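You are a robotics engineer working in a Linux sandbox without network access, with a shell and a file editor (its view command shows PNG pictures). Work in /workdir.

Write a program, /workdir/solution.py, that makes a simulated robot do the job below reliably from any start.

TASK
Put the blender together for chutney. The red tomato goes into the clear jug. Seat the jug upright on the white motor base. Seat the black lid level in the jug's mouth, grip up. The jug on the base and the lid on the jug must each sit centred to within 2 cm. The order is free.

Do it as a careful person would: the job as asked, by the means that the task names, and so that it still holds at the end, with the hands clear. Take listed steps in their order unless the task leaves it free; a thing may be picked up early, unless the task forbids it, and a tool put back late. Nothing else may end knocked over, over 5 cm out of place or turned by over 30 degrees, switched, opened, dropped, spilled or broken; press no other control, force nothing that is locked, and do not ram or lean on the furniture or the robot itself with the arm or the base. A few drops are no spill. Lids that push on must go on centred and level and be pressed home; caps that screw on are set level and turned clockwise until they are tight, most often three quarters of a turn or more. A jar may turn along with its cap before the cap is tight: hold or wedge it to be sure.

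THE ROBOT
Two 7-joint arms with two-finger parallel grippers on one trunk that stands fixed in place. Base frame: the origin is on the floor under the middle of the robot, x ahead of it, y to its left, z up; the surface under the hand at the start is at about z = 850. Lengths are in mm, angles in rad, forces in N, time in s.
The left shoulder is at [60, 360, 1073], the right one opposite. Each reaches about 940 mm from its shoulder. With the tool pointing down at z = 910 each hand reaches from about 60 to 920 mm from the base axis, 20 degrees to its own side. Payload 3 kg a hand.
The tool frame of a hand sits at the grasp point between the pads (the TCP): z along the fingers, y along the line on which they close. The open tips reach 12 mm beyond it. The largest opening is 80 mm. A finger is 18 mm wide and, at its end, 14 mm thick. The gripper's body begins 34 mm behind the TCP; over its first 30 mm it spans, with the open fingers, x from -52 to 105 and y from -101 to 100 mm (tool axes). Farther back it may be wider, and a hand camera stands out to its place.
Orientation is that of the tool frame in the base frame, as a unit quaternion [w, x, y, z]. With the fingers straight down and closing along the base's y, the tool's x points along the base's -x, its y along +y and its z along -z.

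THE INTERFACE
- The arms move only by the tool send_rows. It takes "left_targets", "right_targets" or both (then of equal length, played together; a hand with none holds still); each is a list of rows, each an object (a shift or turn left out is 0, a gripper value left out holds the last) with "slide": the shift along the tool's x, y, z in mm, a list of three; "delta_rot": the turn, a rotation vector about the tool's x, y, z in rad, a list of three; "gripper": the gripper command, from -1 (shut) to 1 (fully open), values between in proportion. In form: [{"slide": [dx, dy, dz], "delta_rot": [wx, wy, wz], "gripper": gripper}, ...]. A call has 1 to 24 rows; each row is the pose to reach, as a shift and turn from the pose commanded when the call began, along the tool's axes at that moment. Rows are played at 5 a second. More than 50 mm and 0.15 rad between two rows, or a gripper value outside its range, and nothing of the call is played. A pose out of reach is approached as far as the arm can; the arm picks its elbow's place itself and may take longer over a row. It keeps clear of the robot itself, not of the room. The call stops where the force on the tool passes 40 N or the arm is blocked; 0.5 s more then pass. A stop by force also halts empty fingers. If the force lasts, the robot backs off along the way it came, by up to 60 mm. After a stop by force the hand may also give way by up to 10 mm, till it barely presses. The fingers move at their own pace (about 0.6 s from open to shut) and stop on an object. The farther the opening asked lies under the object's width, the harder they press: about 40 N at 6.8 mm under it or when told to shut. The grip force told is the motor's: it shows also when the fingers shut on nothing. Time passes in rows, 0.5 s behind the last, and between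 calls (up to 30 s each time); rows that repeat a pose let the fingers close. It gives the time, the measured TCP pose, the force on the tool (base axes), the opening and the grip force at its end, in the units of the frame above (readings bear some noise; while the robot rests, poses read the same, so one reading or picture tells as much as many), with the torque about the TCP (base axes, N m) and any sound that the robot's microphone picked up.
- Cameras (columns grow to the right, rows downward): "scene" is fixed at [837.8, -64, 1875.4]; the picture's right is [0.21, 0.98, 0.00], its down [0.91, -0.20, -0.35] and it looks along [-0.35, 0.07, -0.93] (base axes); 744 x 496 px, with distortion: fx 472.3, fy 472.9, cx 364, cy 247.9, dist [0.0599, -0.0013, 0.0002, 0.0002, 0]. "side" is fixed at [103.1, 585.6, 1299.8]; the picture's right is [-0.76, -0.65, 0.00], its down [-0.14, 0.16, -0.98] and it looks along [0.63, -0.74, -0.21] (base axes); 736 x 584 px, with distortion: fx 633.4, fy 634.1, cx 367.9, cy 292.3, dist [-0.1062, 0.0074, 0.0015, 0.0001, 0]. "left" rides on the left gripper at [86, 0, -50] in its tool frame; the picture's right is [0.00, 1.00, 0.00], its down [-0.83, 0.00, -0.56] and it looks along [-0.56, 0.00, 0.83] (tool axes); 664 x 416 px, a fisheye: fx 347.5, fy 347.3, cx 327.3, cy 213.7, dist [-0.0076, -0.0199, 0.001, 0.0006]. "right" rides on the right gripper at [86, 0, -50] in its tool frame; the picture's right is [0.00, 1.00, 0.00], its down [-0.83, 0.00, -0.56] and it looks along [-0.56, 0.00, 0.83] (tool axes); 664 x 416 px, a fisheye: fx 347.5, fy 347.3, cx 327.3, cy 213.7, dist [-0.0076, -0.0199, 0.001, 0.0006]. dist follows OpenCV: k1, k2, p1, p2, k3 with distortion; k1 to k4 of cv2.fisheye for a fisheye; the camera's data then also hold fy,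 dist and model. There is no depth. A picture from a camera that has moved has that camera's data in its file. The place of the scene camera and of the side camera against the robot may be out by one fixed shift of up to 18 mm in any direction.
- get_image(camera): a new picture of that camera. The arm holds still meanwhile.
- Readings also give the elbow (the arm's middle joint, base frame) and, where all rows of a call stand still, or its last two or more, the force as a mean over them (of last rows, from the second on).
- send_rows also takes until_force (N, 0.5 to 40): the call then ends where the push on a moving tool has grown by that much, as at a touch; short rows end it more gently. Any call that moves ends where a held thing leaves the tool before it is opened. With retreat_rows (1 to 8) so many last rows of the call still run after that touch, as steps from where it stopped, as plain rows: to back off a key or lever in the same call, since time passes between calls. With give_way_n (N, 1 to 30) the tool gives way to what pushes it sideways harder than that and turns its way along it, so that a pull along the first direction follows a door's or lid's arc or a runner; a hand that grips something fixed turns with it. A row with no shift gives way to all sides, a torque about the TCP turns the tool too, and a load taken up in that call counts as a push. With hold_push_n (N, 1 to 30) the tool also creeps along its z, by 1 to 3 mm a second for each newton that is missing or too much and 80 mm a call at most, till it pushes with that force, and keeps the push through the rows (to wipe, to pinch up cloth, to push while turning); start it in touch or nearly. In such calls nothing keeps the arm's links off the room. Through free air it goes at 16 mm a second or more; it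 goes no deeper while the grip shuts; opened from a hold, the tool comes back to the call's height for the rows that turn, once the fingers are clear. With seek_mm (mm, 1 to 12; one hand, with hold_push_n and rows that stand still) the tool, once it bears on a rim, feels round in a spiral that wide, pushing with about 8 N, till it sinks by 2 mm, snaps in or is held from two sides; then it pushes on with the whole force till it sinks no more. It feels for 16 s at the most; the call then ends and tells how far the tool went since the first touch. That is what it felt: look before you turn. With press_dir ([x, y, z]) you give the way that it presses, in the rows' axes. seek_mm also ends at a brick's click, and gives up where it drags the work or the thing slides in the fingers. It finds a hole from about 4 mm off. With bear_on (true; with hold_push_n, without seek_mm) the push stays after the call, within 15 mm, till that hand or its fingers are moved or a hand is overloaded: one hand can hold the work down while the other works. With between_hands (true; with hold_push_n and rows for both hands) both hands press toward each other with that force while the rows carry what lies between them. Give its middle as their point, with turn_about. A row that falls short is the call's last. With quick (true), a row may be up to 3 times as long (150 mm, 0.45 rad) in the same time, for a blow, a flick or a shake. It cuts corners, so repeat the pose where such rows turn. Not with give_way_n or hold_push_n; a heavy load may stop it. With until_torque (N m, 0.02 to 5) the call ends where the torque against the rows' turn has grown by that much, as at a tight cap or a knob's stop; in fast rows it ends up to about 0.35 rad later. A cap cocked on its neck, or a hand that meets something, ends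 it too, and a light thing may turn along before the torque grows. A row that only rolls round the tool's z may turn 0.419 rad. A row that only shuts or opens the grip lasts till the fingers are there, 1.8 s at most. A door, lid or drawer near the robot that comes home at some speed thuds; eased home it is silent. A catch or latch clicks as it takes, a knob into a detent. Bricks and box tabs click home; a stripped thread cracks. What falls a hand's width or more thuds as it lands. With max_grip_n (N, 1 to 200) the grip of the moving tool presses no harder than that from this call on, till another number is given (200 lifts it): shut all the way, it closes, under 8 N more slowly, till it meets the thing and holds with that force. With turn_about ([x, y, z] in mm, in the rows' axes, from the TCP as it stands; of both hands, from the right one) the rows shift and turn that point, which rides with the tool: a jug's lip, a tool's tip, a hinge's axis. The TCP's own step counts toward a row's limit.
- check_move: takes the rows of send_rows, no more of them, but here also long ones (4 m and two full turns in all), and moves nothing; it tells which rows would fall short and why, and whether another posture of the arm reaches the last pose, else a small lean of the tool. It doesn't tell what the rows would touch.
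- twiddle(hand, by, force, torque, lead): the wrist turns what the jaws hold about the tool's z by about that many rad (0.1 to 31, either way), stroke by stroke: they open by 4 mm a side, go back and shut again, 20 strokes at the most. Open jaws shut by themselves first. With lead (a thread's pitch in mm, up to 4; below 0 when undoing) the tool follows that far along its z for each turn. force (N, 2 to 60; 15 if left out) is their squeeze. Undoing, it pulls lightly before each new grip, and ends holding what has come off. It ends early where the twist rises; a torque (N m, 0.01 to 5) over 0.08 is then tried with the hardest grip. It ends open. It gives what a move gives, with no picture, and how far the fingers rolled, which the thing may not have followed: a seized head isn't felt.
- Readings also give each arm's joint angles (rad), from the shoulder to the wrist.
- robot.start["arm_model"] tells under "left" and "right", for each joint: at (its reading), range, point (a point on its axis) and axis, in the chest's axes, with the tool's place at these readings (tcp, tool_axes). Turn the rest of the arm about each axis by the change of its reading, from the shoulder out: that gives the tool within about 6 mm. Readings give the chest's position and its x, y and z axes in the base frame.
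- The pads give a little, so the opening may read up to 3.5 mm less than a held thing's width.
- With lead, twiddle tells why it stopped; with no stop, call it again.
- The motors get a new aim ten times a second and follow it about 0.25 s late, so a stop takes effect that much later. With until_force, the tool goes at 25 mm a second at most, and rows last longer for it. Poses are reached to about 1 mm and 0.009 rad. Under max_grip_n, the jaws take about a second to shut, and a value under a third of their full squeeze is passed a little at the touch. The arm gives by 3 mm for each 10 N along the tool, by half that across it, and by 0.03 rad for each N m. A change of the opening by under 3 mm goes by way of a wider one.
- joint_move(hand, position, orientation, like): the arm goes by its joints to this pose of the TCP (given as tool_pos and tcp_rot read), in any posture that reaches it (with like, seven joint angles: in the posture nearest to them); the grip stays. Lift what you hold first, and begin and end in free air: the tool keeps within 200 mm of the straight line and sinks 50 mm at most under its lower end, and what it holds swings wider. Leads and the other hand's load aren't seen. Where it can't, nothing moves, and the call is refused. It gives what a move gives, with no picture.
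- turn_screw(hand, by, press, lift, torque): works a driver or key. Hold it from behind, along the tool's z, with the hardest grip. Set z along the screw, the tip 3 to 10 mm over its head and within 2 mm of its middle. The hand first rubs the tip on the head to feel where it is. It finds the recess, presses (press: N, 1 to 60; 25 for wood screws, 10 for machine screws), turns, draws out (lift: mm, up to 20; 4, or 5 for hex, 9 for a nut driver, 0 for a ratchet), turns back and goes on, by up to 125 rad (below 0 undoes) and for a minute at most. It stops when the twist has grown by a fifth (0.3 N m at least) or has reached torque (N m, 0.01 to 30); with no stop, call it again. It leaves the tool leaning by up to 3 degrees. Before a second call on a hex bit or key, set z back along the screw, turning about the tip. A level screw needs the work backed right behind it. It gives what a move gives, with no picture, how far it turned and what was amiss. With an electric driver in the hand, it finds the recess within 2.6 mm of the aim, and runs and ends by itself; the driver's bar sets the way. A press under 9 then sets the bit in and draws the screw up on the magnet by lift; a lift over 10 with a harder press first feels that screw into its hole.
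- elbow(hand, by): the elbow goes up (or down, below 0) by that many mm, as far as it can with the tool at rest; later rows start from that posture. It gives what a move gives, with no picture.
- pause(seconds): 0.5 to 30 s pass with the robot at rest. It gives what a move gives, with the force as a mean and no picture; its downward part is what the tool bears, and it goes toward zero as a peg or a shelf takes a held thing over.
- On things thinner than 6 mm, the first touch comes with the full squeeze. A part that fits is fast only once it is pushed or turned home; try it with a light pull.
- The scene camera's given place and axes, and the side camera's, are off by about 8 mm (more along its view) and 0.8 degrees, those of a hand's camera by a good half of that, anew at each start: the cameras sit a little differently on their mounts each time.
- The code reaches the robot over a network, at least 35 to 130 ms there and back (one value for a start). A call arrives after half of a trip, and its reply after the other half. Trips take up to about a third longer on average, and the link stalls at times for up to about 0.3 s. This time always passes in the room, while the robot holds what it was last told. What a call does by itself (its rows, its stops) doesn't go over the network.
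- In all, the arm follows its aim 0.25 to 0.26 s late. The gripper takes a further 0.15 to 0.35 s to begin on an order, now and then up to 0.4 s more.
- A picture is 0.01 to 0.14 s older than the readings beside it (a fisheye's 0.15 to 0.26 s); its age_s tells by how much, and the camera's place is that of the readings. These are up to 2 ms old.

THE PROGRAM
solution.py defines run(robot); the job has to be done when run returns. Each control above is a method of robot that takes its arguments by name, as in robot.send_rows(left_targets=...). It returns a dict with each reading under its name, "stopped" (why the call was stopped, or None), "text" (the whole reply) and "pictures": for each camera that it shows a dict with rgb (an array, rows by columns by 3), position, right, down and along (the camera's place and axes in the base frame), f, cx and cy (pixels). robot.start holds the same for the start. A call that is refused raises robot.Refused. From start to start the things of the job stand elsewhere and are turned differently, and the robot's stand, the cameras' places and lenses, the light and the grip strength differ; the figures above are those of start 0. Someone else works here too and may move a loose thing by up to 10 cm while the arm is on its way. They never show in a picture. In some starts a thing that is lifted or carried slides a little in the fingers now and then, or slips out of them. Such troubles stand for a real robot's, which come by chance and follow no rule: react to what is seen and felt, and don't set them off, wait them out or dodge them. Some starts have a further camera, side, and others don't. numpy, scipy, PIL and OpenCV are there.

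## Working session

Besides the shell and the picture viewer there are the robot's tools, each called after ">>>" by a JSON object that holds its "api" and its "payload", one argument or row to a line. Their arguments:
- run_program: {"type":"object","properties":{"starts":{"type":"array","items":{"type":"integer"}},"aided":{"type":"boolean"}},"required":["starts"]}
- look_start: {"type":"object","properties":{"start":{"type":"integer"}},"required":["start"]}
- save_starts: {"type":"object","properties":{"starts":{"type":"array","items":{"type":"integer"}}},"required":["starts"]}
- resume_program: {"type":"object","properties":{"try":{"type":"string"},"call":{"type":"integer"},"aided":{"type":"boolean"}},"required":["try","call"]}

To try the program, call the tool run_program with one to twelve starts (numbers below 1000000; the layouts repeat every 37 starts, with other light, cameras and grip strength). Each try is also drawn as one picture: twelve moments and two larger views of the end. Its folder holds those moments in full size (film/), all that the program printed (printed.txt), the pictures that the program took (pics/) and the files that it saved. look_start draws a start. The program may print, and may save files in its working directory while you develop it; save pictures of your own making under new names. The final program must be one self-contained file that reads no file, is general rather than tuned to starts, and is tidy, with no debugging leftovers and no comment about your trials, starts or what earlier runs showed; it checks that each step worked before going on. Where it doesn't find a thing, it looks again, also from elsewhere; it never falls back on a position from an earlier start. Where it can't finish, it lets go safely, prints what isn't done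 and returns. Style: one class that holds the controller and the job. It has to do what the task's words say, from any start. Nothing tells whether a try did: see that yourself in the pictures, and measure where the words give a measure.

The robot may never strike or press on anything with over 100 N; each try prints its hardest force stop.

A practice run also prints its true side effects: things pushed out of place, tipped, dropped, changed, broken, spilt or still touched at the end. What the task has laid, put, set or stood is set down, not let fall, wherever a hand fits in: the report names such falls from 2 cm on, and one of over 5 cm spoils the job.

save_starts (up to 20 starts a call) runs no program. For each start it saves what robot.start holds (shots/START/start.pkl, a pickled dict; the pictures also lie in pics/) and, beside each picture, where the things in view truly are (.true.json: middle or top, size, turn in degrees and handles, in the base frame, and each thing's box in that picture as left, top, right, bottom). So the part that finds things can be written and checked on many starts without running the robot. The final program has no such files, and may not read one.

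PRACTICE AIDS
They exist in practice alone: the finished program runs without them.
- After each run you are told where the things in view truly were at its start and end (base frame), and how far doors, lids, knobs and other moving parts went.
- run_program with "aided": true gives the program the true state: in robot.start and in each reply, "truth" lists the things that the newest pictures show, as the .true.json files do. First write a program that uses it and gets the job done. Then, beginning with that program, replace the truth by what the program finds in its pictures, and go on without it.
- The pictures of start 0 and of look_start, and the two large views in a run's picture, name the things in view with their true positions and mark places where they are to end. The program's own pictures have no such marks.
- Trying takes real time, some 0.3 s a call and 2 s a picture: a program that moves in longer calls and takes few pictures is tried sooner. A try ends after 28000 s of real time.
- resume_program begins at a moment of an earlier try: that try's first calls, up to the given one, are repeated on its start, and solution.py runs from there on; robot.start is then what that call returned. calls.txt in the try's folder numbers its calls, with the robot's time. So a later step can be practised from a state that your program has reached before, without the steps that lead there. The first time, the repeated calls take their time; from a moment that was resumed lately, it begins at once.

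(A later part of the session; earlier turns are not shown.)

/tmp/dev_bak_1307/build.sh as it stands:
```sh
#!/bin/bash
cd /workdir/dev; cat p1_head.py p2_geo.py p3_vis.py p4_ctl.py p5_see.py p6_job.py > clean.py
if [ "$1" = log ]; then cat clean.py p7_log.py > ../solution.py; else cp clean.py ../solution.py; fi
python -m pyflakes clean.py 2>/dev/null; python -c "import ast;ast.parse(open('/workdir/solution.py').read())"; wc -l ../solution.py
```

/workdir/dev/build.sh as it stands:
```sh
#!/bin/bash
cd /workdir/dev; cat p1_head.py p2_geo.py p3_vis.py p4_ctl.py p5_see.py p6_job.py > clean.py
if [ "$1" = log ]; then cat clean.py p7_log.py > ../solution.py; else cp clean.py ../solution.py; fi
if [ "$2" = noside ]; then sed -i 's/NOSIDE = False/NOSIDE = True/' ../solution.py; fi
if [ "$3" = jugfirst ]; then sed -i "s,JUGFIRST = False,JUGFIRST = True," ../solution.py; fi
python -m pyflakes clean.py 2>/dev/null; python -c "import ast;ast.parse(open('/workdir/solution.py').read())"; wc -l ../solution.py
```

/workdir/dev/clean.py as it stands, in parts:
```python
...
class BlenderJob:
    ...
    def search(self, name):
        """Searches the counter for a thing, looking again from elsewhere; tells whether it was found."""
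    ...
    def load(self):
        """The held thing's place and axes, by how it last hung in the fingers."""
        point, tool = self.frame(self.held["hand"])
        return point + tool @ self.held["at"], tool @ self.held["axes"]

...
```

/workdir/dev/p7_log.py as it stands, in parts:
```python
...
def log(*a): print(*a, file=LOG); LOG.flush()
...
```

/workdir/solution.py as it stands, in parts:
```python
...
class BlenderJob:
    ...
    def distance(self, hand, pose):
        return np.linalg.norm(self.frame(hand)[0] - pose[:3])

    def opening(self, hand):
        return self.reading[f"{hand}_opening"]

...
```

>>> {"api": "run_program", "payload": {
  "starts": [239,241,242],
  "aided": true
}}

```text
start 239: the program ran to its end; ended at 199 s after 114 calls; force stops 0; side effects: none; picture: runs/032_start239/film.png
truly, at the start (base frame, mm): tomato middle [618.0, 96.0, 876.0]; blender jug top [551.0, -92.0, 872.0], turned 0.0 degrees; blender jug middle [576.0, -92.0, 953.0], turned 0.0 degrees; blender's base top [854.0, -252.0, 1000.0], turned -100.0 degrees; blender lid middle [566.0, -270.0, 869.0], turned -70.0 degrees; blender jug's rim top [551.0, -92.0, 1055.0], turned 90.0 degrees; kitchen scale tare button middle [594.0, 295.0, 869.0], slid to -0.0 (shut 0.0, open 2.0); kettle lid middle [901.0, 85.0, 1065.0], turned to -0.0 degrees (shut 0.0, open 82.0)
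truly, at the end (base frame, mm): tomato middle [857.0, -255.0, 1048.0]; blender jug top [854.0, -253.0, 1022.0], turned 21.0 degrees; blender jug middle [877.0, -244.0, 1103.0], turned 21.0 degrees; blender's base top [854.0, -252.0, 1000.0], turned -100.0 degrees; blender lid middle [852.0, -253.0, 1212.0], turned -67.0 degrees; blender jug's rim top [854.0, -253.0, 1205.0], turned 111.0 degrees
truly, parts that move: kitchen scale tare button slides from 0 (shut) to 2 (open) mm: -0 at the start, -0 to -0 on the way, -0 at the end; kettle lid turns from 0 (shut) to 82 (open) degrees: -0 at the start, -0 to -0 on the way, -0 at the end; kettle switch turns from 0 (shut) to 14 (open) degrees: 0 at the start, 0 to 0 on the way, 0 at the end; blender speed dial turns from 0 (shut) to 120 (open) degrees: 0 at the start, 0 to 0 on the way, 0 at the end; timer dial turns from 0 (shut) to 355 (open) degrees: 0 at the start, 0 to 0 on the way, 0 at the end; blender drive turns from 0 (shut) to 180 (open) degrees: -0 at the start, -0 to -0 on the way, 0 at the end
The blender is put together.

start 241: the program ran to its end; ended at 264 s after 148 calls; force stops 0; side effects: none; picture: runs/032_start241/film.png
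truly, at the start (base frame, mm): tomato middle [698.0, 184.0, 876.0]; blender jug top [674.0, -15.0, 872.0], turned 0.0 degrees; blender jug middle [699.0, -15.0, 953.0], turned 0.0 degrees; blender's base top [930.0, -216.0, 1000.0], turned 6.0 degrees; blender lid middle [569.0, -270.0, 869.0], turned -180.0 degrees; blender jug's rim top [674.0, -15.0, 1055.0], turned 90.0 degrees
truly, at the end (base frame, mm): tomato middle [930.0, -214.0, 1048.0]; blender jug top [929.0, -217.0, 1022.0], turned 40.0 degrees; blender jug middle [948.0, -201.0, 1103.0], turned 40.0 degrees; blender's base top [930.0, -216.0, 1000.0], turned 6.0 degrees; blender lid middle [930.0, -217.0, 1212.0], turned -76.0 degrees; blender jug's rim top [929.0, -217.0, 1205.0], turned 130.0 degrees
truly, parts that move: kettle lid turns from 0 (shut) to 82 (open) degrees: -0 at the start, -0 to -0 on the way, -0 at the end; kettle switch turns from 0 (shut) to 14 (open) degrees: 0 at the start, 0 to 0 on the way, 0 at the end; kitchen scale tare button slides from 0 (shut) to 2 (open) mm: -0 at the start, -0 to -0 on the way, -0 at the end; timer dial turns from 0 (shut) to 355 (open) degrees: 0 at the start, 0 to 0 on the way, 0 at the end; blender speed dial turns from 0 (shut) to 120 (open) degrees: 0 at the start, 0 to 0 on the way, 0 at the end; blender drive turns from 0 (shut) to 180 (open) degrees: -4.9 at the start, -4.9 to -4.9 on the way, -4.9 at the end
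Setback: the lid slid in the fingers.
The blender is put together.

start 242: the program ran to its end; ended at 204 s after 113 calls; force stops 0; side effects: none; picture: runs/032_start242/film.png
truly, at the start (base frame, mm): tomato middle [644.0, 187.0, 876.0]; blender jug top [614.0, 61.0, 872.0], turned 0.0 degrees; blender jug middle [639.0, 61.0, 953.0], turned 0.0 degrees; blender's base top [883.0, -131.0, 1000.0], turned 7.0 degrees; blender lid middle [605.0, -224.0, 869.0], turned -85.0 degrees; blender jug's rim top [614.0, 61.0, 1055.0], turned 90.0 degrees
truly, at the end (base frame, mm): tomato middle [893.0, -112.0, 1053.0]; blender jug top [883.0, -132.0, 1022.0], turned 20.0 degrees; blender jug middle [907.0, -123.0, 1103.0], turned 20.0 degrees; blender's base top [883.0, -131.0, 1000.0], turned 7.0 degrees; blender lid middle [883.0, -134.0, 1212.0], turned -65.0 degrees; blender jug's rim top [883.0, -132.0, 1205.0], turned 110.0 degrees
truly, parts that move: kettle lid turns from 0 (shut) to 82 (open) degrees: -0 at the start, -0 to -0 on the way, -0 at the end; kitchen scale tare button slides from 0 (shut) to 2 (open) mm: -0 at the start, -0 to -0 on the way, -0 at the end; kettle switch turns from 0 (shut) to 14 (open) degrees: 0 at the start, 0 to 0 on the way, 0 at the end; timer dial turns from 0 (shut) to 355 (open) degrees: 0 at the start, 0 to 0 on the way, 0 at the end; blender speed dial turns from 0 (shut) to 120 (open) degrees: 0 at the start, 0 to 0 on the way, 0 at the end; blender drive turns from 0 (shut) to 180 (open) degrees: -0 at the start, -0 to -0 on the way, 0 at the end
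The blender is put together.
```

```bash
cd /workdir/runs/031_start242; sed -n 68,86p calls.txt | tr '\n' ';'; ls pics | grep png | tail -32 | tr '\n' ' '; cat pics/$(ls pics | grep json | tail -1); grep -n "PLAN\|watch" ../032_start242/log.txt | tail -12 | cut -c1-170
```

```text
68 135.8 s joint_move;69 135.8 s get_image;70 137.2 s joint_move;71 137.2 s get_image;72 139.5 s joint_move;73 139.5 s get_image;74 141.5 s send_rows;75 145.1 s send_rows;76 145.2 s get_image;77 147.0 s send_rows;78 150.8 s send_rows;79 152.5 s send_rows;80 152.6 s get_image;81 154.7 s send_rows;82 157.3 s send_rows;83 158.9 s send_rows;84 163.7 s send_rows;85 165.7 s send_rows;86 167.4 s send_rows;068_right.png 070_right.png 072_right.png 078_right.png 087_right.png 089_right.png 091_right.png 095_right.png 099_right.png 109_right.png 111_right.png 115_right.png 120_right.png 129_right.png 131_right.png 135_right.png 139_right.png 143_right.png 144_right.png 146_right.png 154_right.png 156_right.png 158_right.png 162_right.png 166_right.png 169_right.png 170_right.png 174_right.png 176_right.png 178_right.png 188_right.png 203_right.png {"position": [685.4, -16.1, 1432.8], "right": [-0.4993, -0.8664, -0.0003], "down": [-0.6043, 0.3485, -0.7166], "along": [0.621, -0.3576, -0.6975], "f": 347.5, "cx": 327.3, "cy": 213.7, "fy": 347.3, "dist": [-0.0076, -0.0199, 0.001, 0.0006], "model": "fisheye", "age_s": 0.179}99:  watch m0.78 (stay 0.77) [ 882.1 -130.9 1022.8] tilt[ 0.6 -0.1] ERR [ 0.5  0.1 -0.2] [-0.4 -0.1]
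105:  watch m0.80 (stay 0.80) [ 883.7 -131.1 1000.2] tilt[-0.3  0.1] ERR [-0.3  1.1  0.2] [-0.3 -0.5]
117:PLAN lid right cost 1.6 [345.  49.   0.] -> [365.  49.   0.] 0.3s
133:  watch m1.00 (stay 1.00) [ 603.2 -223.2  880.8] tilt[0.1 0.2] ERR [-0.8 -0.2 -0.2] truetilt 0
135:  watch m1.00 (stay 1.00) [ 603.2 -223.1  880.8] tilt[0.2 0.5] ERR [-0.8 -0.1 -0.2] truetilt 0
138:  watch m1.00 (stay 1.00) [ 605.3 -224.   879.5] tilt[-0.   0.2] ERR [-0.7  0.  -0.5] truetilt 1
142:  watch m0.93 (stay 0.93) [ 713.6 -188.3 1232.2] tilt[-0.  -0.1] ERR [-0.4 -0.3 -0.8] truetilt 1
145:  watch m0.97 (stay 0.96) [ 882.1 -132.  1232.3] tilt[-0.1 -0. ] ERR [ 0.1 -0.  -0.7] truetilt 1
148:  watch m0.98 (stay 0.98) [ 884.2 -132.6 1215.5] tilt[ 0. -0.] ERR [ 0.2  0.4 -0.5] truetilt 1
151:  watch m0.97 (stay 0.95) [ 880.9 -133.1 1215.6] tilt[ 0.1 -0. ] ERR [-0.1 -0.1 -0.4] truetilt 1
154:  watch m0.97 (stay 0.96) [ 882.3 -131.3 1216. ] tilt[ 0.2 -0.1] ERR [-0.7  0.7 -1. ] truetilt 1
162:  watch m0.96 (stay 0.95) [ 881.8 -131.  1192.6] tilt[0.1 0.4] ERR [-0.2 -0.  -0.4] truetilt 0
```

```bash
cd /workdir/runs/031_start242; python - <<'E'
import cv2,json,numpy as np
names=['099','120','139','143','144','146','166','169']
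ims=[]
for n in names:
    im=cv2.imread(f'pics/{n}_right.png'); j=json.load(open(f'pics/{n}_right.json'))
    p,r,d,a=[np.array(j[k]) for k in ('position','right','down','along')]
    # tool axes from camera
    z=0.829*a-0.559*d; x=-0.559*a-0.829*d
    tcp=p-86*x+50*z
    print(n,tcp.round(1),'lean',np.degrees(np.arccos(-z[2])).round(1),'yaw',np.degrees(np.arctan2(z[1],z[0])).round(0))
    im=im[100:416,130:530].copy(); cv2.putText(im,n,(5,20),0,0.7,(0,0,255),2); ims.append(im)
cv2.imwrite('/workdir/viz/l242.png',np.vstack([np.hstack(ims[:4]),np.hstack(ims[4:])]))
E
```

```text
099 [ 601.8 -222.7  890.4] lean 48.7 yaw -15.0
120 [ 603.1 -221.2  891.4] lean 48.6 yaw -75.0
139 [ 602.6 -223.5  891.4] lean 48.5 yaw -45.0
143 [ 602.5 -222.4  920.3] lean 48.5 yaw -45.0
144 [ 602.5 -222.4  920.3] lean 48.5 yaw -45.0
146 [ 604.  -224.8  921.7] lean 48.4 yaw -45.0
166 [ 606.  -227.1  891.6] lean 48.5 yaw -90.0
169 [ 606.1 -226.1  921. ] lean 48.5 yaw -90.0
```

View /workdir/viz/l242.png

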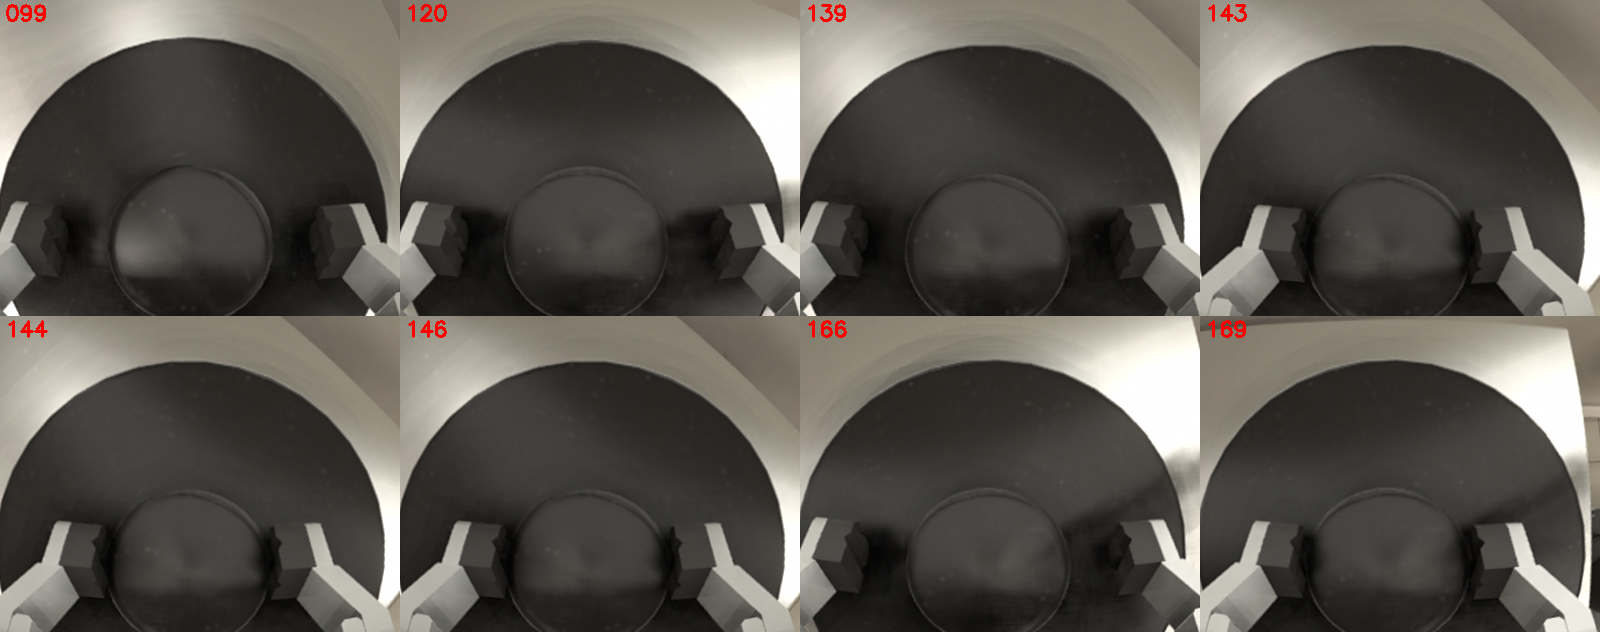

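```bash
cd /workdir/runs; python3 - <<'E'
import glob,re,collections
st=collections.defaultdict(lambda:collections.Counter()); ev=[]
for f in sorted(glob.glob('0[12][0-9]_*/log.txt')+glob.glob('03*/log.txt')):
    run=f.split('/')[0]
    if int(run[:3])<20: continue
    cur=None
    for l in open(f):
        if l.startswith('PLAN'):
            m=re.search(r'\[(.*?)\]',l); lean=round(float(m.group(1).split()[1])); cur=(l.split()[1],lean); st[cur]['n']+=1; last=None
        elif l.lstrip().startswith('#') and 'pic' not in l: last=l
        elif l.startswith('SETBACK') and cur:
            k='slid' if 'slid' in l else 'slipped' if 'slipped' in l else 'other'
            st[cur][k]+=1
            if k!='other': ev.append((run,cur,k,re.sub(r'\s+',' ',last)[:110]))
            cur=None
for k in sorted(st): print(k,dict(st[k]))
for e in ev: print(e)
E
```

```text
('jug', 25) {'n': 13, 'slipped': 1}
('jug', 35) {'n': 47, 'slipped': 2, 'other': 6}
('jug', 42) {'n': 18, 'slipped': 2, 'slid': 2, 'other': 2}
('jug', 49) {'n': 10, 'slipped': 1, 'other': 1}
('jug', 62) {'n': 1, 'slipped': 1}
('lid', 0) {'n': 5, 'other': 1}
('lid', 15) {'n': 3}
('lid', 25) {'n': 8, 'other': 3}
('lid', 35) {'n': 42, 'other': 5, 'slid': 3, 'slipped': 2}
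('lid', 42) {'n': 11, 'other': 2}
('lid', 49) {'n': 11, 'slipped': 3, 'slid': 1}
('lid', 54) {'n': 6, 'slid': 1}
('lid', 55) {'n': 10, 'other': 10}
('lid', 58) {'n': 8, 'other': 5}
('tomato', 0) {'n': 51, 'other': 5}
('tomato', 15) {'n': 17}
('tomato', 25) {'n': 4, 'other': 2}
('tomato', 35) {'n': 1}
('tomato', 42) {'n': 1}
('tomato', 49) {'n': 8}
('021_start12', ('jug', 62), 'slipped', ' #42 send_ l t106 [ 512.7 72.9 1092.8] [ 44.5 63.7 -24.6] F[0.6, 0.6, 1.3] op0.0 stopped in row 19 (left hand)')
('021_start20', ('jug', 49), 'slipped', ' #52 send_ r t117 [ 560. 41. 1227.9] [30.2 50. -7.4] F[-0.3, -1.5, 0.2] op0.0 stopped in row 12 (right hand): ')
('022_start18', ('jug', 25), 'slipped', ' #50 send_ r t107 [ 485. -374.5 1213.1] [-74.8 24.5 -8.7] F[1.1, -0.3, -0.5] op0.3 stopped in row 11 (right ha')
('022_start19', ('jug', 42), 'slipped', ' #56 send_ r t119 [ 896.9 -277.5 1219.5] [-17.6 47.4 31.6] F[-0.2, 0.0, -8.6] op15.3 ')
('025_start205', ('lid', 49), 'slipped', ' #79 send_ r t166 [ 603.5 -223.5 921.3] [-15.3 49.1 0.3] F[-0.7, -0.2, 0.9] op0.2 stopped in row 2 (right hand')
('025_start205', ('lid', 49), 'slipped', ' #98 send_ r t200 [ 603.1 -225.6 974.1] [-75. 49.2 0.1] F[-0.5, 0.6, 0.5] op0.1 stopped in row 8 (right hand):')
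('025_start208', ('jug', 42), 'slipped', ' #46 send_ r t102 [ 597.1 45.7 1094. ] [-25.4 43.6 23. ] F[-0.6, -0.7, 1.4] op0.2 stopped in row 12 (right han')
('027_start216', ('jug', 35), 'slipped', ' #46 send_ r t96 [ 669.3 114.9 1117.9] [-0.2 34.4 -3.7] F[-0.3, 0.8, -0.5] op0.1 stopped in row 7 (right hand)')
('027_start216', ('lid', 35), 'slid', ' #112 send_ r t202 [ 571.6 -138.1 1272.2] [-14.7 34.5 -0.1] F[0.0, 0.5, -0.5] op49.1 ')
('027_start218', ('lid', 35), 'slipped', ' #106 send_ r t203 [ 727.3 -204.3 1275.2] [-14.9 35.1 0. ] F[-0.1, 0.4, -0.7] op0.0 stopped in row 14 (right h')
('027_start221', ('lid', 35), 'slipped', ' #103 send_ r t206 [ 287.2 -526.2 921.3] [165.1 34.9 -0. ] F[-0.2, 0.1, 0.5] op0.1 stopped in row 9 (right han')
('028_start230', ('jug', 35), 'slipped', ' #44 send_ r t94 [ 583.9 -23.5 1111. ] [-26. 34.9 -2.3] F[0.6, -0.3, -0.5] op0.0 stopped in row 6 (right hand)')
('029_start2', ('jug', 42), 'slid', ' #69 send_ r t137 [ 681.5 45.3 1075. ] [-25.7 41.8 -2.2] F[0.4, 0.3, -1.7] op2.5 ')
('029_start2', ('lid', 35), 'slid', ' #151 send_ r t258 [ 691. -257.7 1272.1] [ 0.2 35.9 0.7] F[1.1, -0.2, -0.9] op49.8 ')
('029_start25', ('lid', 49), 'slid', ' #125 send_ r t223 [ 650.4 -257.3 921.3] [-30.3 49.1 0.2] F[1.1, -0.5, -0.7] op50.0 ')
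('029_start25', ('lid', 49), 'slipped', ' #149 send_ r t264 [ 653.5 -256.5 1273.4] [-90. 48.7 0.1] F[0.8, 0.0, 0.1] op0.1 stopped in row 20 (right hand')
('029_start28', ('lid', 35), 'slid', ' #130 send_ r t240 [ 677.6 -203.6 1274.7] [ 0.1 35. -0. ] F[0.7, -0.1, -0.8] op49.5 ')
('030_start5', ('jug', 42), 'slid', ' #14 send_ r t34 [ 679.2 38.3 1069.4] [-25.2 41.9 -2.5] F[0.2, 0.0, -4.0] op2.6 ')
('032_start241', ('lid', 54), 'slid', ' #89 send_ r t166 [ 751.3 -242.1 1271.7] [-9.8 54.4 -0.5] F[-0.6, -0.1, -0.4] op51.0 ')
```

```bash
cd /workdir/dev; cat > x3.py <<'E'


DROPS = ("tomato", "lid")
class Exp(Logged):
    done = set(); armed = None; legs = 0
    def carry(s, name, hand):
        s.legs = 0
        s.rng = np.random.default_rng(int(s.robot.start['left_tool_pos'][0] * 10) + len(s.done))
        s.leg = s.rng.choice([0, 1, 2], p=[0.35, 0.3, 0.35])
        return super().carry(name, hand)
    def advance(s, pose):
        name = s.held['name']
        if name in DROPS and name not in s.done and s.legs >= s.leg and s.distance(s.held['hand'], pose) > 30: s.armed = name
        s.legs += 1
        return super().advance(pose)
    def call(s, name, **a):
        if s.armed and name == 'send_rows':
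            s.done.add(s.armed); s.armed = None
            h = s.held['hand']; key = h + '_targets'; rows = a[key]
            k = int(s.rng.integers(0, max(1, len(rows) - 5)))
            rows = rows[:k + 3]; rows[k]['gripper'] = min(1, (s.opening(h) + 16) / 40 - 1)
            r = super().call(name, **{key: rows})
            print('drop', s.held['name'], 'leg', s.legs, s.load()[0].round()); log('DROP', s.held['name'], s.load()[0])
            return super().call(name, **{key: [{'gripper': -1}] * 4})
        return super().call(name, **a)
Logged = Exp
E
./build.sh log; cat x3.py >> ../solution.py
```

```text
1241 ../solution.py
```

>>> {"api": "run_program", "payload": {
  "starts": [0,2,3,4,6,8,10,13,18,21],
  "aided": true
}}

```text
start 0: the program ran to its end; ended at 316 s after 171 calls; force stops 0; side effects: none; picture: runs/033_start0/film.png
truly, at the start (base frame, mm): tomato middle [741.0, 168.0, 876.0]; blender jug top [584.0, 28.0, 872.0], turned 0.0 degrees; blender jug middle [609.0, 28.0, 953.0], turned 0.0 degrees; blender's base top [831.0, -173.0, 1000.0], turned -48.0 degrees; blender lid middle [589.0, -165.0, 869.0], turned -33.0 degrees; blender jug's rim top [584.0, 28.0, 1055.0], turned 90.0 degrees; blender drive middle [831.0, -173.0, 996.0], turned to -0.0 degrees (shut 0.0, open 180.0); blender speed dial middle [769.0, -104.0, 935.0], turned to 0.0 degrees (shut 0.0, open 120.0)
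truly, at the end (base frame, mm): tomato middle [834.0, -152.0, 1054.0]; blender jug top [831.0, -173.0, 1022.0], turned 20.0 degrees; blender jug middle [855.0, -165.0, 1103.0], turned 20.0 degrees; blender's base top [831.0, -173.0, 1000.0], turned -48.0 degrees; blender lid middle [832.0, -173.0, 1212.0], turned 28.0 degrees; blender jug's rim top [831.0, -173.0, 1205.0], turned 110.0 degrees
truly, parts that move: blender drive turns from 0 (shut) to 180 (open) degrees: -0 at the start, -0 to -0 on the way, -0 at the end; blender speed dial turns from 0 (shut) to 120 (open) degrees: 0 at the start, 0 to 0 on the way, 0 at the end; kettle lid turns from 0 (shut) to 82 (open) degrees: -0 at the start, -0 to -0 on the way, -0 at the end; kettle switch turns from 0 (shut) to 14 (open) degrees: 0 at the start, 0 to 0 on the way, 0 at the end; timer dial turns from 0 (shut) to 355 (open) degrees: 0 at the start, 0 to 0 on the way, 0 at the end; kitchen scale tare button slides from 0 (shut) to 2 (open) mm: -0 at the start, -0 to -0 on the way, -0 at the end
drop tomato leg 3 [ 639.   83. 1083.]
Setback: the tomato slipped out of the fingers.
drop lid leg 1 [ 592. -166. 1229.]
Setback: the lid slipped out of the fingers.
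Setback: the right hand did not get to [ 786. -174. 1375.].
The blender is put together.

start 2: the program ran to its end; ended at 307 s after 170 calls; force stops 0; side effects: none; picture: runs/033_start2/film.png
truly, at the start (base frame, mm): tomato middle [634.0, 171.0, 876.0]; blender jug top [654.0, -16.0, 872.0], turned 0.0 degrees; blender jug middle [679.0, -16.0, 953.0], turned 0.0 degrees; blender's base top [873.0, -278.0, 1000.0], turned 82.0 degrees; blender lid middle [665.0, -254.0, 869.0], turned -20.0 degrees; blender jug's rim top [654.0, -16.0, 1055.0], turned 90.0 degrees; blender drive middle [873.0, -278.0, 996.0], turned to -0.0 degrees (shut 0.0, open 180.0); blender speed dial middle [859.0, -370.0, 935.0], turned to 0.0 degrees (shut 0.0, open 120.0); blender plug middle [1038.0, -370.0, 1160.0], turned -90.0 degrees; blender middle [873.0, -278.0, 925.0], turned -8.0 degrees
truly, at the end (base frame, mm): tomato middle [871.0, -278.0, 1048.0]; blender jug top [873.0, -278.0, 1022.0], turned 20.0 degrees; blender jug middle [896.0, -270.0, 1103.0], turned 20.0 degrees; blender's base top [873.0, -278.0, 1000.0], turned 82.0 degrees; blender lid middle [874.0, -280.0, 1212.0], turned 71.0 degrees; blender jug's rim top [873.0, -278.0, 1205.0], turned 110.0 degrees
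truly, parts that move: blender drive turns from 0 (shut) to 180 (open) degrees: -0 at the start, -0 to -0 on the way, 0 at the end; blender speed dial turns from 0 (shut) to 120 (open) degrees: 0 at the start, 0 to 0 on the way, 0 at the end; kettle lid turns from 0 (shut) to 82 (open) degrees: -0 at the start, -0 to -0 on the way, -0 at the end; kitchen scale tare button slides from 0 (shut) to 2 (open) mm: -0 at the start, -0 to -0 on the way, -0 at the end; kettle switch turns from 0 (shut) to 14 (open) degrees: 0 at the start, 0 to 0 on the way, 0 at the end; timer dial turns from 0 (shut) to 355 (open) degrees: 0 at the start, 0 to 0 on the way, 0 at the end
drop tomato leg 1 [633. 168. 941.]
Setback: the tomato slipped out of the fingers.
Setback: the lid is no longer where it was.
drop lid leg 3 [ 764. -232. 1232.]
Setback: the lid slipped out of the fingers.
The blender is put together.

start 3: the program ran to its end; ended at 259 s after 142 calls; force stops 0; side effects: none; picture: runs/033_start3/film.png
truly, at the start (base frame, mm): tomato middle [565.0, 178.0, 876.0]; blender jug top [550.0, 14.0, 872.0], turned 0.0 degrees; blender jug middle [575.0, 14.0, 953.0], turned 0.0 degrees; blender's base top [839.0, -195.0, 1000.0], turned -106.0 degrees; blender lid middle [584.0, -194.0, 869.0], turned 40.0 degrees; blender jug's rim top [550.0, 14.0, 1055.0], turned 90.0 degrees; kettle lid middle [901.0, 135.0, 1065.0], turned to -0.0 degrees (shut 0.0, open 82.0); blender drive middle [839.0, -195.0, 996.0], turned to -0.3 degrees (shut 0.0, open 180.0)
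truly, at the end (base frame, mm): tomato middle [839.0, -201.0, 1047.0]; blender jug top [839.0, -195.0, 1022.0], turned 19.0 degrees; blender jug middle [863.0, -187.0, 1103.0], turned 19.0 degrees; blender's base top [839.0, -195.0, 1000.0], turned -106.0 degrees; blender lid middle [840.0, -196.0, 1212.0], turned 99.0 degrees; blender jug's rim top [839.0, -195.0, 1205.0], turned 109.0 degrees
truly, parts that move: kettle lid turns from 0 (shut) to 82 (open) degrees: -0 at the start, -0 to -0 on the way, -0 at the end; blender drive turns from 0 (shut) to 180 (open) degrees: -0.3 at the start, -0.3 to -0.3 on the way, -0.3 at the end; kitchen scale tare button slides from 0 (shut) to 2 (open) mm: -0 at the start, -0 to -0 on the way, -0 at the end; kettle switch turns from 0 (shut) to 14 (open) degrees: 0 at the start, 0 to 0 on the way, 0 at the end; timer dial turns from 0 (shut) to 355 (open) degrees: 0 at the start, 0 to 0 on the way, 0 at the end; blender speed dial turns from 0 (shut) to 120 (open) degrees: 0 at the start, 0 to 0 on the way, 0 at the end
drop tomato leg 3 [ 548.   19. 1080.]
Setback: the tomato slipped out of the fingers.
drop lid leg 2 [ 615. -196. 1232.]
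Setback: the lid slipped out of the fingers.
Setback: the right hand did not get to [ 793. -197. 1374.].
The blender is put together.

start 4: the program ran to its end; ended at 293 s after 155 calls; force stops 0; side effects: none; picture: runs/033_start4/film.png
truly, at the start (base frame, mm): tomato middle [670.0, 230.0, 876.0]; blender jug top [617.0, -5.0, 872.0], turned 0.0 degrees; blender jug middle [642.0, -5.0, 953.0], turned 0.0 degrees; blender's base top [881.0, -206.0, 1000.0], turned -30.0 degrees; blender lid middle [571.0, -261.0, 869.0], turned 62.0 degrees; blender jug's rim top [617.0, -5.0, 1055.0], turned 90.0 degrees
truly, at the end (base frame, mm): tomato middle [880.0, -209.0, 1048.0]; blender jug top [880.0, -207.0, 1022.0], turned 40.0 degrees; blender jug middle [899.0, -190.0, 1103.0], turned 40.0 degrees; blender's base top [881.0, -206.0, 1000.0], turned -30.0 degrees; blender lid middle [880.0, -210.0, 1212.0], turned 142.0 degrees; blender jug's rim top [880.0, -207.0, 1205.0], turned 130.0 degrees
truly, parts that move: kettle lid turns from 0 (shut) to 82 (open) degrees: -0 at the start, -0 to -0 on the way, -0 at the end; kitchen scale tare button slides from 0 (shut) to 2 (open) mm: -0 at the start, -0 to -0 on the way, -0 at the end; kettle switch turns from 0 (shut) to 14 (open) degrees: 0 at the start, 0 to 0 on the way, 0 at the end; timer dial turns from 0 (shut) to 355 (open) degrees: 0 at the start, 0 to 0 on the way, 0 at the end; blender speed dial turns from 0 (shut) to 120 (open) degrees: 0 at the start, 0 to 0 on the way, 0 at the end; blender drive turns from 0 (shut) to 180 (open) degrees: -6.2 at the start, -6.2 to -6.2 on the way, -6.2 at the end
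drop tomato leg 2 [ 660.  204. 1081.]
Setback: the tomato slipped out of the fingers.
drop lid leg 2 [ 609. -254. 1232.]
Setback: the lid slipped out of the fingers.
The blender is put together.

start 6: the program ran to its end; ended at 268 s after 145 calls; force stops 0; side effects: none; picture: runs/033_start6/film.png
truly, at the start (base frame, mm): tomato middle [687.0, 180.0, 876.0]; blender jug top [656.0, -69.0, 872.0], turned 0.0 degrees; blender jug middle [681.0, -69.0, 953.0], turned 0.0 degrees; blender's base top [848.0, -294.0, 1000.0], turned 4.0 degrees; blender lid middle [587.0, -319.0, 869.0], turned -154.0 degrees; blender jug's rim top [656.0, -69.0, 1055.0], turned 90.0 degrees
truly, at the end (base frame, mm): tomato middle [851.0, -273.0, 1052.0]; blender jug top [847.0, -294.0, 1022.0], turned 20.0 degrees; blender jug middle [871.0, -286.0, 1103.0], turned 20.0 degrees; blender's base top [848.0, -294.0, 1000.0], turned 4.0 degrees; blender lid middle [847.0, -296.0, 1212.0], turned -94.0 degrees; blender jug's rim top [847.0, -294.0, 1205.0], turned 110.0 degrees
truly, parts that move: kettle lid turns from 0 (shut) to 82 (open) degrees: -0 at the start, -0 to -0 on the way, -0 at the end; kitchen scale tare button slides from 0 (shut) to 2 (open) mm: -0 at the start, -0 to -0 on the way, -0 at the end; kettle switch turns from 0 (shut) to 14 (open) degrees: 0 at the start, 0 to 0 on the way, 0 at the end; timer dial turns from 0 (shut) to 355 (open) degrees: 0 at the start, 0 to 0 on the way, 0 at the end; blender speed dial turns from 0 (shut) to 120 (open) degrees: 0 at the start, 0 to 0 on the way, 0 at the end; blender drive turns from 0 (shut) to 180 (open) degrees: -0 at the start, -0 to -0 on the way, -0 at the end
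drop tomato leg 3 [ 656.  -53. 1080.]
Setback: the tomato slipped out of the fingers.
drop lid leg 1 [ 585. -319. 1192.]
Setback: the lid slipped out of the fingers.
Setback: the right hand did not get to [ 801. -295. 1373.].
The blender is put together.

start 8: the program ran to its end; ended at 285 s after 160 calls; force stops 0; side effects: none; picture: runs/033_start8/film.png
truly, at the start (base frame, mm): tomato middle [638.0, 129.0, 876.0]; blender jug top [556.0, -85.0, 872.0], turned 0.0 degrees; blender jug middle [581.0, -85.0, 953.0], turned 0.0 degrees; blender's base top [813.0, -249.0, 1000.0], turned 72.0 degrees; blender lid middle [595.0, -257.0, 869.0], turned -15.0 degrees; blender jug's rim top [556.0, -85.0, 1055.0], turned 90.0 degrees; kettle lid middle [901.0, 135.0, 1065.0], turned to -0.0 degrees (shut 0.0, open 82.0)
truly, at the end (base frame, mm): tomato middle [815.0, -252.0, 1048.0]; blender jug top [813.0, -249.0, 1022.0], turned 20.0 degrees; blender jug middle [836.0, -241.0, 1103.0], turned 20.0 degrees; blender's base top [813.0, -249.0, 1000.0], turned 72.0 degrees; blender lid middle [814.0, -250.0, 1212.0], turned 35.0 degrees; blender jug's rim top [813.0, -249.0, 1205.0], turned 110.0 degrees
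truly, parts that move: kettle lid turns from 0 (shut) to 82 (open) degrees: -0 at the start, -0 to -0 on the way, -0 at the end; kettle switch turns from 0 (shut) to 14 (open) degrees: 0 at the start, 0 to 0 on the way, 0 at the end; kitchen scale tare button slides from 0 (shut) to 2 (open) mm: -0 at the start, -0 to -0 on the way, -0 at the end; timer dial turns from 0 (shut) to 355 (open) degrees: 0 at the start, 0 to 0 on the way, 0 at the end; blender drive turns from 0 (shut) to 180 (open) degrees: -0 at the start, -0 to -0 on the way, -0 at the end; blender speed dial turns from 0 (shut) to 120 (open) degrees: 0 at the start, 0 to 0 on the way, 0 at the end
drop tomato leg 2 [ 612.   90. 1080.]
Setback: the tomato slipped out of the fingers.
drop lid leg 1 [ 594. -256.  948.]
Setback: the lid slipped out of the fingers.
The blender is put together.

start 10: the program ran to its end; ended at 352 s after 151 calls; force stops 0; side effects: none; picture: runs/033_start10/film.png
truly, at the start (base frame, mm): tomato middle [700.0, 215.0, 876.0]; blender jug top [575.0, -77.0, 872.0], turned 0.0 degrees; blender jug middle [600.0, -77.0, 953.0], turned 0.0 degrees; blender's base top [853.0, -212.0, 1000.0], turned 102.0 degrees; blender lid middle [559.0, -294.0, 869.0], turned 0.0 degrees; blender jug's rim top [575.0, -77.0, 1055.0], turned 90.0 degrees
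truly, at the end (base frame, mm): tomato middle [848.0, -191.0, 1054.0]; blender jug top [853.0, -212.0, 1022.0], turned 20.0 degrees; blender jug middle [877.0, -204.0, 1103.0], turned 20.0 degrees; blender's base top [853.0, -212.0, 1000.0], turned 102.0 degrees; blender lid middle [799.0, -227.0, 1225.0], turned 8.0 degrees; blender jug's rim top [853.0, -212.0, 1205.0], turned 110.0 degrees
truly, parts that move: kettle lid turns from 0 (shut) to 82 (open) degrees: -0 at the start, -0 to -0 on the way, -0 at the end; kettle switch turns from 0 (shut) to 14 (open) degrees: 0 at the start, 0 to 0 on the way, 0 at the end; kitchen scale tare button slides from 0 (shut) to 2 (open) mm: -0 at the start, -0 to -0 on the way, -0 at the end; timer dial turns from 0 (shut) to 355 (open) degrees: 0 at the start, 0 to 0 on the way, 0 at the end; blender drive turns from 0 (shut) to 180 (open) degrees: 0 at the start, 0 to 0 on the way, 0 at the end; blender speed dial turns from 0 (shut) to 120 (open) degrees: 0 at the start, 0 to 0 on the way, 0 at the end
drop tomato leg 3 [ 610.   13. 1083.]
Setback: the tomato slipped out of the fingers.
drop lid leg 3 [ 840. -218. 1232.]
Setback: the lid slipped out of the fingers.
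The jug is nowhere to be seen standing.
Not done: the jug is not seen in its place with the base.
Not done: the lid is not seen in its place with the jug.

start 13: the program ran to its end; ended at 302 s after 153 calls; force stops 0; side effects: none; picture: runs/033_start13/film.png
truly, at the start (base frame, mm): tomato middle [715.0, 200.0, 876.0]; blender jug top [578.0, -81.0, 872.0], turned 0.0 degrees; blender jug middle [603.0, -81.0, 953.0], turned 0.0 degrees; blender's base top [875.0, -165.0, 1000.0], turned 13.0 degrees; blender lid middle [588.0, -273.0, 869.0], turned -66.0 degrees; blender jug's rim top [578.0, -81.0, 1055.0], turned 90.0 degrees
truly, at the end (base frame, mm): tomato middle [647.0, -24.0, 882.0]; blender jug top [875.0, -166.0, 1022.0], turned 21.0 degrees; blender jug middle [898.0, -157.0, 1103.0], turned 21.0 degrees; blender's base top [875.0, -165.0, 1000.0], turned 13.0 degrees; blender lid middle [588.0, -273.0, 869.0], turned -66.0 degrees; blender jug's rim top [875.0, -166.0, 1205.0], turned 111.0 degrees
truly, parts that move: kettle lid turns from 0 (shut) to 82 (open) degrees: -0 at the start, -0 to -0 on the way, -0 at the end; kettle switch turns from 0 (shut) to 14 (open) degrees: 0 at the start, 0 to 0 on the way, 0 at the end; kitchen scale tare button slides from 0 (shut) to 2 (open) mm: -0 at the start, -0 to -0 on the way, -0 at the end; timer dial turns from 0 (shut) to 355 (open) degrees: 0 at the start, 0 to 0 on the way, 0 at the end; blender drive turns from 0 (shut) to 180 (open) degrees: -0 at the start, -0 to -0 on the way, 0 at the end; blender speed dial turns from 0 (shut) to 120 (open) degrees: 0 at the start, 0 to 0 on the way, 0 at the end
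drop tomato leg 3 [ 620.    8. 1080.]
Setback: the tomato slipped out of the fingers.
Setback: the tomato is no longer where it was.
Setback: the tomato is no longer where it was.
Setback: the tomato is no longer where it was.
Setback: the tomato is no longer where it was.
Setback: the tomato is no longer where it was.
Setback: the tomato is no longer where it was.
Setback: the tomato is no longer where it was.
Setback: the tomato is no longer where it was.
Setback: the tomato is no longer where it was.
Setback: the tomato is no longer where it was.
Not done: the tomato is not seen in its place with the jug.
Not done: the lid is not seen in its place with the jug.

start 18: the program ran to its end; ended at 351 s after 167 calls; force stops 0; side effects: blender lid on the floor; blender lid was dropped, not set down; picture: runs/033_start18/film.png
truly, at the start (base frame, mm): tomato middle [697.0, -339.0, 876.0]; blender jug top [422.0, -387.0, 872.0], turned -45.0 degrees; blender jug middle [439.0, -405.0, 953.0], turned -45.0 degrees; blender's base top [393.0, -697.0, 1000.0], turned -28.0 degrees; blender lid middle [287.0, -525.0, 869.0], turned 137.0 degrees; blender jug's rim top [422.0, -387.0, 1055.0], turned 45.0 degrees; blender drive middle [393.0, -697.0, 996.0], turned to -0.0 degrees (shut 0.0, open 180.0); blender plug middle [543.0, -925.0, 1160.0], turned -135.0 degrees
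truly, at the end (base frame, mm): tomato middle [402.0, -679.0, 1053.0]; blender jug top [394.0, -697.0, 1022.0], turned -36.0 degrees; blender jug middle [414.0, -712.0, 1103.0], turned -36.0 degrees; blender's base top [393.0, -697.0, 1000.0], turned -28.0 degrees; blender jug's rim top [394.0, -697.0, 1205.0], turned 54.0 degrees; kettle lid middle [767.0, -506.0, 1065.0], turned to -0.0 degrees (shut 0.0, open 82.0)
truly, parts that move: blender drive turns from 0 (shut) to 180 (open) degrees: -0 at the start, -0 to -0 on the way, -0 at the end; kettle lid turns from 0 (shut) to 82 (open) degrees: -0 at the start, -0 to -0 on the way, -0 at the end; kettle switch turns from 0 (shut) to 14 (open) degrees: 0 at the start, 0 to 0 on the way, 0 at the end; kitchen scale tare button slides from 0 (shut) to 2 (open) mm: -0 at the start, -0 to -0 on the way, -0 at the end; timer dial turns from 0 (shut) to 355 (open) degrees: 0 at the start, 0 to 0 on the way, 0 at the end; blender speed dial turns from 0 (shut) to 120 (open) degrees: 0 at the start, 0 to 0 on the way, -0 at the end
drop tomato leg 3 [ 514. -369. 1082.]
Setback: the tomato slipped out of the fingers.
Setback: the lid slipped out of the fingers.
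drop lid leg 3 [ 341. -616. 1233.]
Setback: the lid slipped out of the fingers.
The lid is nowhere to be seen standing.
Not done: the lid is not seen in its place with the jug.

start 21: the program ran to its end; ended at 308 s after 152 calls; force stops 0; side effects: blender lid on the floor; blender lid was dropped, not set down; picture: runs/033_start21/film.png
truly, at the start (base frame, mm): tomato middle [691.0, 199.0, 876.0]; blender jug top [575.0, 57.0, 872.0], turned 0.0 degrees; blender jug middle [600.0, 57.0, 953.0], turned 0.0 degrees; blender's base top [775.0, -273.0, 1000.0], turned 97.0 degrees; blender lid middle [564.0, -142.0, 869.0], turned -111.0 degrees; blender jug's rim top [575.0, 57.0, 1055.0], turned 90.0 degrees; blender drive middle [775.0, -273.0, 996.0], turned to -0.1 degrees (shut 0.0, open 180.0)
truly, at the end (base frame, mm): tomato middle [774.0, -275.0, 1048.0]; blender jug top [775.0, -273.0, 1022.0], turned -110.0 degrees; blender jug middle [767.0, -296.0, 1103.0], turned -110.0 degrees; blender's base top [775.0, -273.0, 1000.0], turned 97.0 degrees; blender lid middle [349.0, -95.0, 19.0], turned -85.0 degrees; blender jug's rim top [775.0, -273.0, 1205.0], turned -20.0 degrees
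truly, parts that move: blender drive turns from 0 (shut) to 180 (open) degrees: -0.1 at the start, -0.1 to -0.1 on the way, -0.1 at the end; kettle lid turns from 0 (shut) to 82 (open) degrees: -0 at the start, -0 to -0 on the way, -0 at the end; kettle switch turns from 0 (shut) to 14 (open) degrees: 0 at the start, 0 to 0 on the way, 0 at the end; kitchen scale tare button slides from 0 (shut) to 2 (open) mm: -0 at the start, -0 to -0 on the way, -0 at the end; timer dial turns from 0 (shut) to 355 (open) degrees: 0 at the start, 0 to 0 on the way, 0 at the end; blender speed dial turns from 0 (shut) to 120 (open) degrees: 0 at the start, 0 to 0 on the way, 0 at the end
drop tomato leg 1 [687. 198. 982.]
Setback: the tomato slipped out of the fingers.
Setback: the lid is no longer where it was.
drop lid leg 3 [ 672. -224. 1230.]
Setback: the lid slipped out of the fingers.
The lid is nowhere to be seen standing.
Not done: the lid is not seen in its place with the jug.
```

```bash
cd /workdir/runs; for s in 0 3; do grep -B6 -A6 "SETBACK the right hand did not" 033_start$s/log.txt | cut -c1-210; echo; done; grep -n -A42 "^DROP tomato" 033_start13/log.txt | cut -c1-170
```

```text
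DROP lid [ 591.7 -165.7 1228.9]
    #122 send_ r t241 [ 592.2 -165.8 1269.3] [ 0.3 35.3 -0.1] F[-0.4, 0.1, 0.4] op0.0  
SETBACK the lid slipped out of the fingers
    #123 send_ r t243 [ 592.2 -165.9 1269.3] [ 0.3 35.3 -0.1] F[-0.1, -0.3, -0.3] op35.9  
    #124 send_ r t245 [ 592.2 -165.8 1269.3] [ 0.3 35.3 -0.1] F[0.2, -0.2, 0.6] op79.8  
    REFUSED joint_move the robot refused: it found no way there; nothing moved {'hand': 'right', 'position': [785.7554357596841, -174.23279687581282, 1374.6126193849418], 'orientation': [np.float64(0.0), np.flo
SETBACK the right hand did not get to [ 786. -174. 1375.]
    #126 joint r t247 [ 742.3 -122.2 1354.6] [-30.1  49.9   0.2] F[0.4, -0.2, 0.1] op79.8  
    #127 pic 37 right
  track jug right True m0.84 [ 833.6 -173.  1001.2] tilt[-0.1 -0.2] ERR [2.6 1.  1.2] [-0.1 -0.2]
    #128 joint r t249 [ 546.2 -138.8 1307.8] [-30.  35.  -0.] F[-1.2, 0.3, 0.1] op79.8  
    #129 pic 38 right
  track lid right True m1.00 [ 590.4 -164.1  850.1] tilt[-0. -0.] ERR [ 1.4 -0.1  0.1] truetilt 0

DROP lid [ 615.1 -195.8 1232.1]
    #91 send_ r t181 [ 617.  -194.9 1273.7] [-0.1 35.  -0.1] F[-0.6, -0.8, 0.5] op0.1  
SETBACK the lid slipped out of the fingers
    #92 send_ r t182 [ 617.  -194.8 1273.7] [-0.1 35.  -0.1] F[-0.3, 0.8, -0.6] op36.1  
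    #93 send_ r t184 [ 617.  -194.9 1273.7] [-0.1 35.  -0.1] F[-0.1, 0.4, 0.1] op79.8  
    REFUSED joint_move the robot refused: it found no way there; nothing moved {'hand': 'right', 'position': [792.7170385706388, -196.6685641046501, 1374.2521901439864], 'orientation': [np.float64(0.0), np.floa
SETBACK the right hand did not get to [ 793. -197. 1374.]
    #95 joint r t186 [ 749.3 -143.4 1354.2] [-30.3  49.7  -0. ] F[-0.1, -0.3, -0.9] op79.8  
    #96 pic 29 right
  track jug right True m0.86 [ 840.7 -195.8 1000.3] tilt[ 0. -0.] ERR [ 1.7 -0.8  0.3] [ 0. -0.]
    #97 joint r t188 [ 559.  -150.4 1308.1] [-60.   35.2   0. ] F[-0.1, 0.6, 0.9] op79.8  
    #98 pic 30 right
  track lid right True m1.00 [ 599.8 -194.1  850. ] tilt[-0. -0.] ERR [ 0.8 -1.1  0. ] truetilt 0

38:DROP tomato [ 620.5    8.1 1079.8]
39-    #17 send_ l t50 [ 620.1    8.5 1112.4] [-164.9    0.     0.2] F[0.0, -0.6, 0.9] op0.1  
40-SETBACK the tomato slipped out of the fingers
41-    #18 send_ l t51 [ 620.1    8.5 1112.5] [-164.9    0.     0.3] F[0.3, -0.4, 0.2] op12.0  
42-    #19 send_ l t53 [ 621.5    9.3 1133. ] [-164.9    0.     0.2] F[-0.2, -0.4, 0.3] op12.0  
43-    #20 send_ l t55 [ 619.2    9.1 1180.7] [-164.9    0.     0.2] F[0.6, 0.4, -0.3] op12.0  
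44-    #21 send_ l t57 [ 619.1    9.1 1180.7] [-164.9    0.     0.3] F[0.3, -0.3, 0.3] op80.2  
45-    #22 joint l t59 [ 602.5  -38.8 1224.3] [-120.    34.8    0.2] F[-0.6, -0.5, -0.1] op80.2  
46-    #23 pic 4 left
47-  track jug left True m0.81 [580.4 -81.8 849.9] tilt[-0.  0.] ERR [ 2.4 -0.8 -0.1] [-0.  0.]
48-    #24 joint l t61 [ 713.9  248.3 1192.1] [-89.7  35.1   0.3] F[-0.2, -0.7, -0.2] op80.2  
49-    #25 pic 5 left
50-  track tomato left False m0.01 
51-    #26 joint l t66 [ 690.2  156.3 1192. ] [59.8 35.2  0. ] F[0.3, 0.6, -0.9] op80.2  
52-    #27 pic 6 left
53-  track tomato left False m0.01 
54-  find tomato 3 views (array([646., -28., 850.]), True) 1.1s [644.9 -26.4 850. ] tilt[ 0. -0.] ERR [ 1.9 -1.4 -6. ] [ 0. -0.]
55-NOPLAN tomato
56-    #28 joint l t81 [ 459.9  342.2 1320.5] [-179.9   -0.1   -0.1] F[-0.1, 0.1, 0.7] op80.2  
57-    #29 joint r t86 [ 827.8 -164.5 1227.1] [ 0.  35.2  0.1] F[0.0, 0.1, -0.4] op79.9  
58-    #30 pic 7 right
59-  track base right True m1.00 [ 876.2 -164.9  850. ] tilt[0. 0.] ERR [1.2 0.1 0. ] [0. 0.]
60-PLAN jug right cost 0.2 [ 0.3 35.  -2.5] -> [20.3 35.  -2.5] 0.5s
61-    #31 joint r t89 [ 555.1  -12.8 1256.6] [ 0.1 34.9 -2.4] F[0.0, 0.7, 0.4] op79.9  
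62-    #32 send_ r t90 [ 555.2  -12.8 1256.7] [ 0.1 34.9 -2.4] F[-0.2, -1.1, 0.1] op44.1  
63-    #33 pic 8 right
64-  track base right True m0.95 [ 876.1 -164.7  849.9] tilt[0. 0.] ERR [ 1.1  0.3 -0.1] [0. 0.]
65-  track lid right True m0.98 [ 589.9 -271.6  849.9] tilt[0. 0.] ERR [ 1.9  1.4 -0.1] truetilt 0
66-  track jug right True m0.77 [579.9 -80.6 850. ] tilt[-0.  0.] ERR [ 1.9  0.4 -0. ] [-0.  0.]
67-    #34 send_ r t93 [ 579.1  -13.4 1223.6] [ 0.1 34.9 -2.4] F[0.1, -0.1, -0.5] op44.1  
68-    #35 send_ r t95 [ 577.4  -12.7 1080.6] [ 0.  35.2 -2.6] F[-0.5, 0.3, -0.2] op44.1  
69-    #36 pic 9 right
70-  track base right False m0.00 
71-  track lid right True m0.73 [ 589.9 -271.9  850. ] tilt[ 0. -0.] ERR [1.9 1.1 0. ] truetilt 0
72-  track jug right True m0.86 [579.8 -80.7 850. ] tilt[-0.  0.] ERR [1.8 0.3 0. ] [-0.  0.]
73-    #37 send_ r t97 [ 577.4  -12.9 1079.9] [ 0.  35.2 -2.6] F[0.4, -0.1, 0.6] op44.1  
74-    #38 send_F r t101 [ 579.  -14. 1038.] [ 0.  34.9 -2.3] F[-0.4, 0.4, -0.3] op44.1  
75-    #39 pic 10 right
76-  track base right False m0.00 
77-  track lid right True m0.78 [ 589.9 -272.   850. ] tilt[-0. -0.] ERR [1.9 1.  0. ] truetilt 0
78-  track jug right True m0.82 [579.8 -80.6 850. ] tilt[-0.  0.] ERR [ 1.8  0.4 -0. ] [-0.  0.]
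79-    #40 send_ r t103 [ 579.   -14.  1038.2] [ 0.2 34.9 -2.9] F[0.3, -1.2, 0.8] op2.9  
80-    #41 send_ r t106 [ 580.5  -14.  1067.8] [-0.1 34.8 -2.1] F[-0.2, 0.3, -6.9] op2.9  
```

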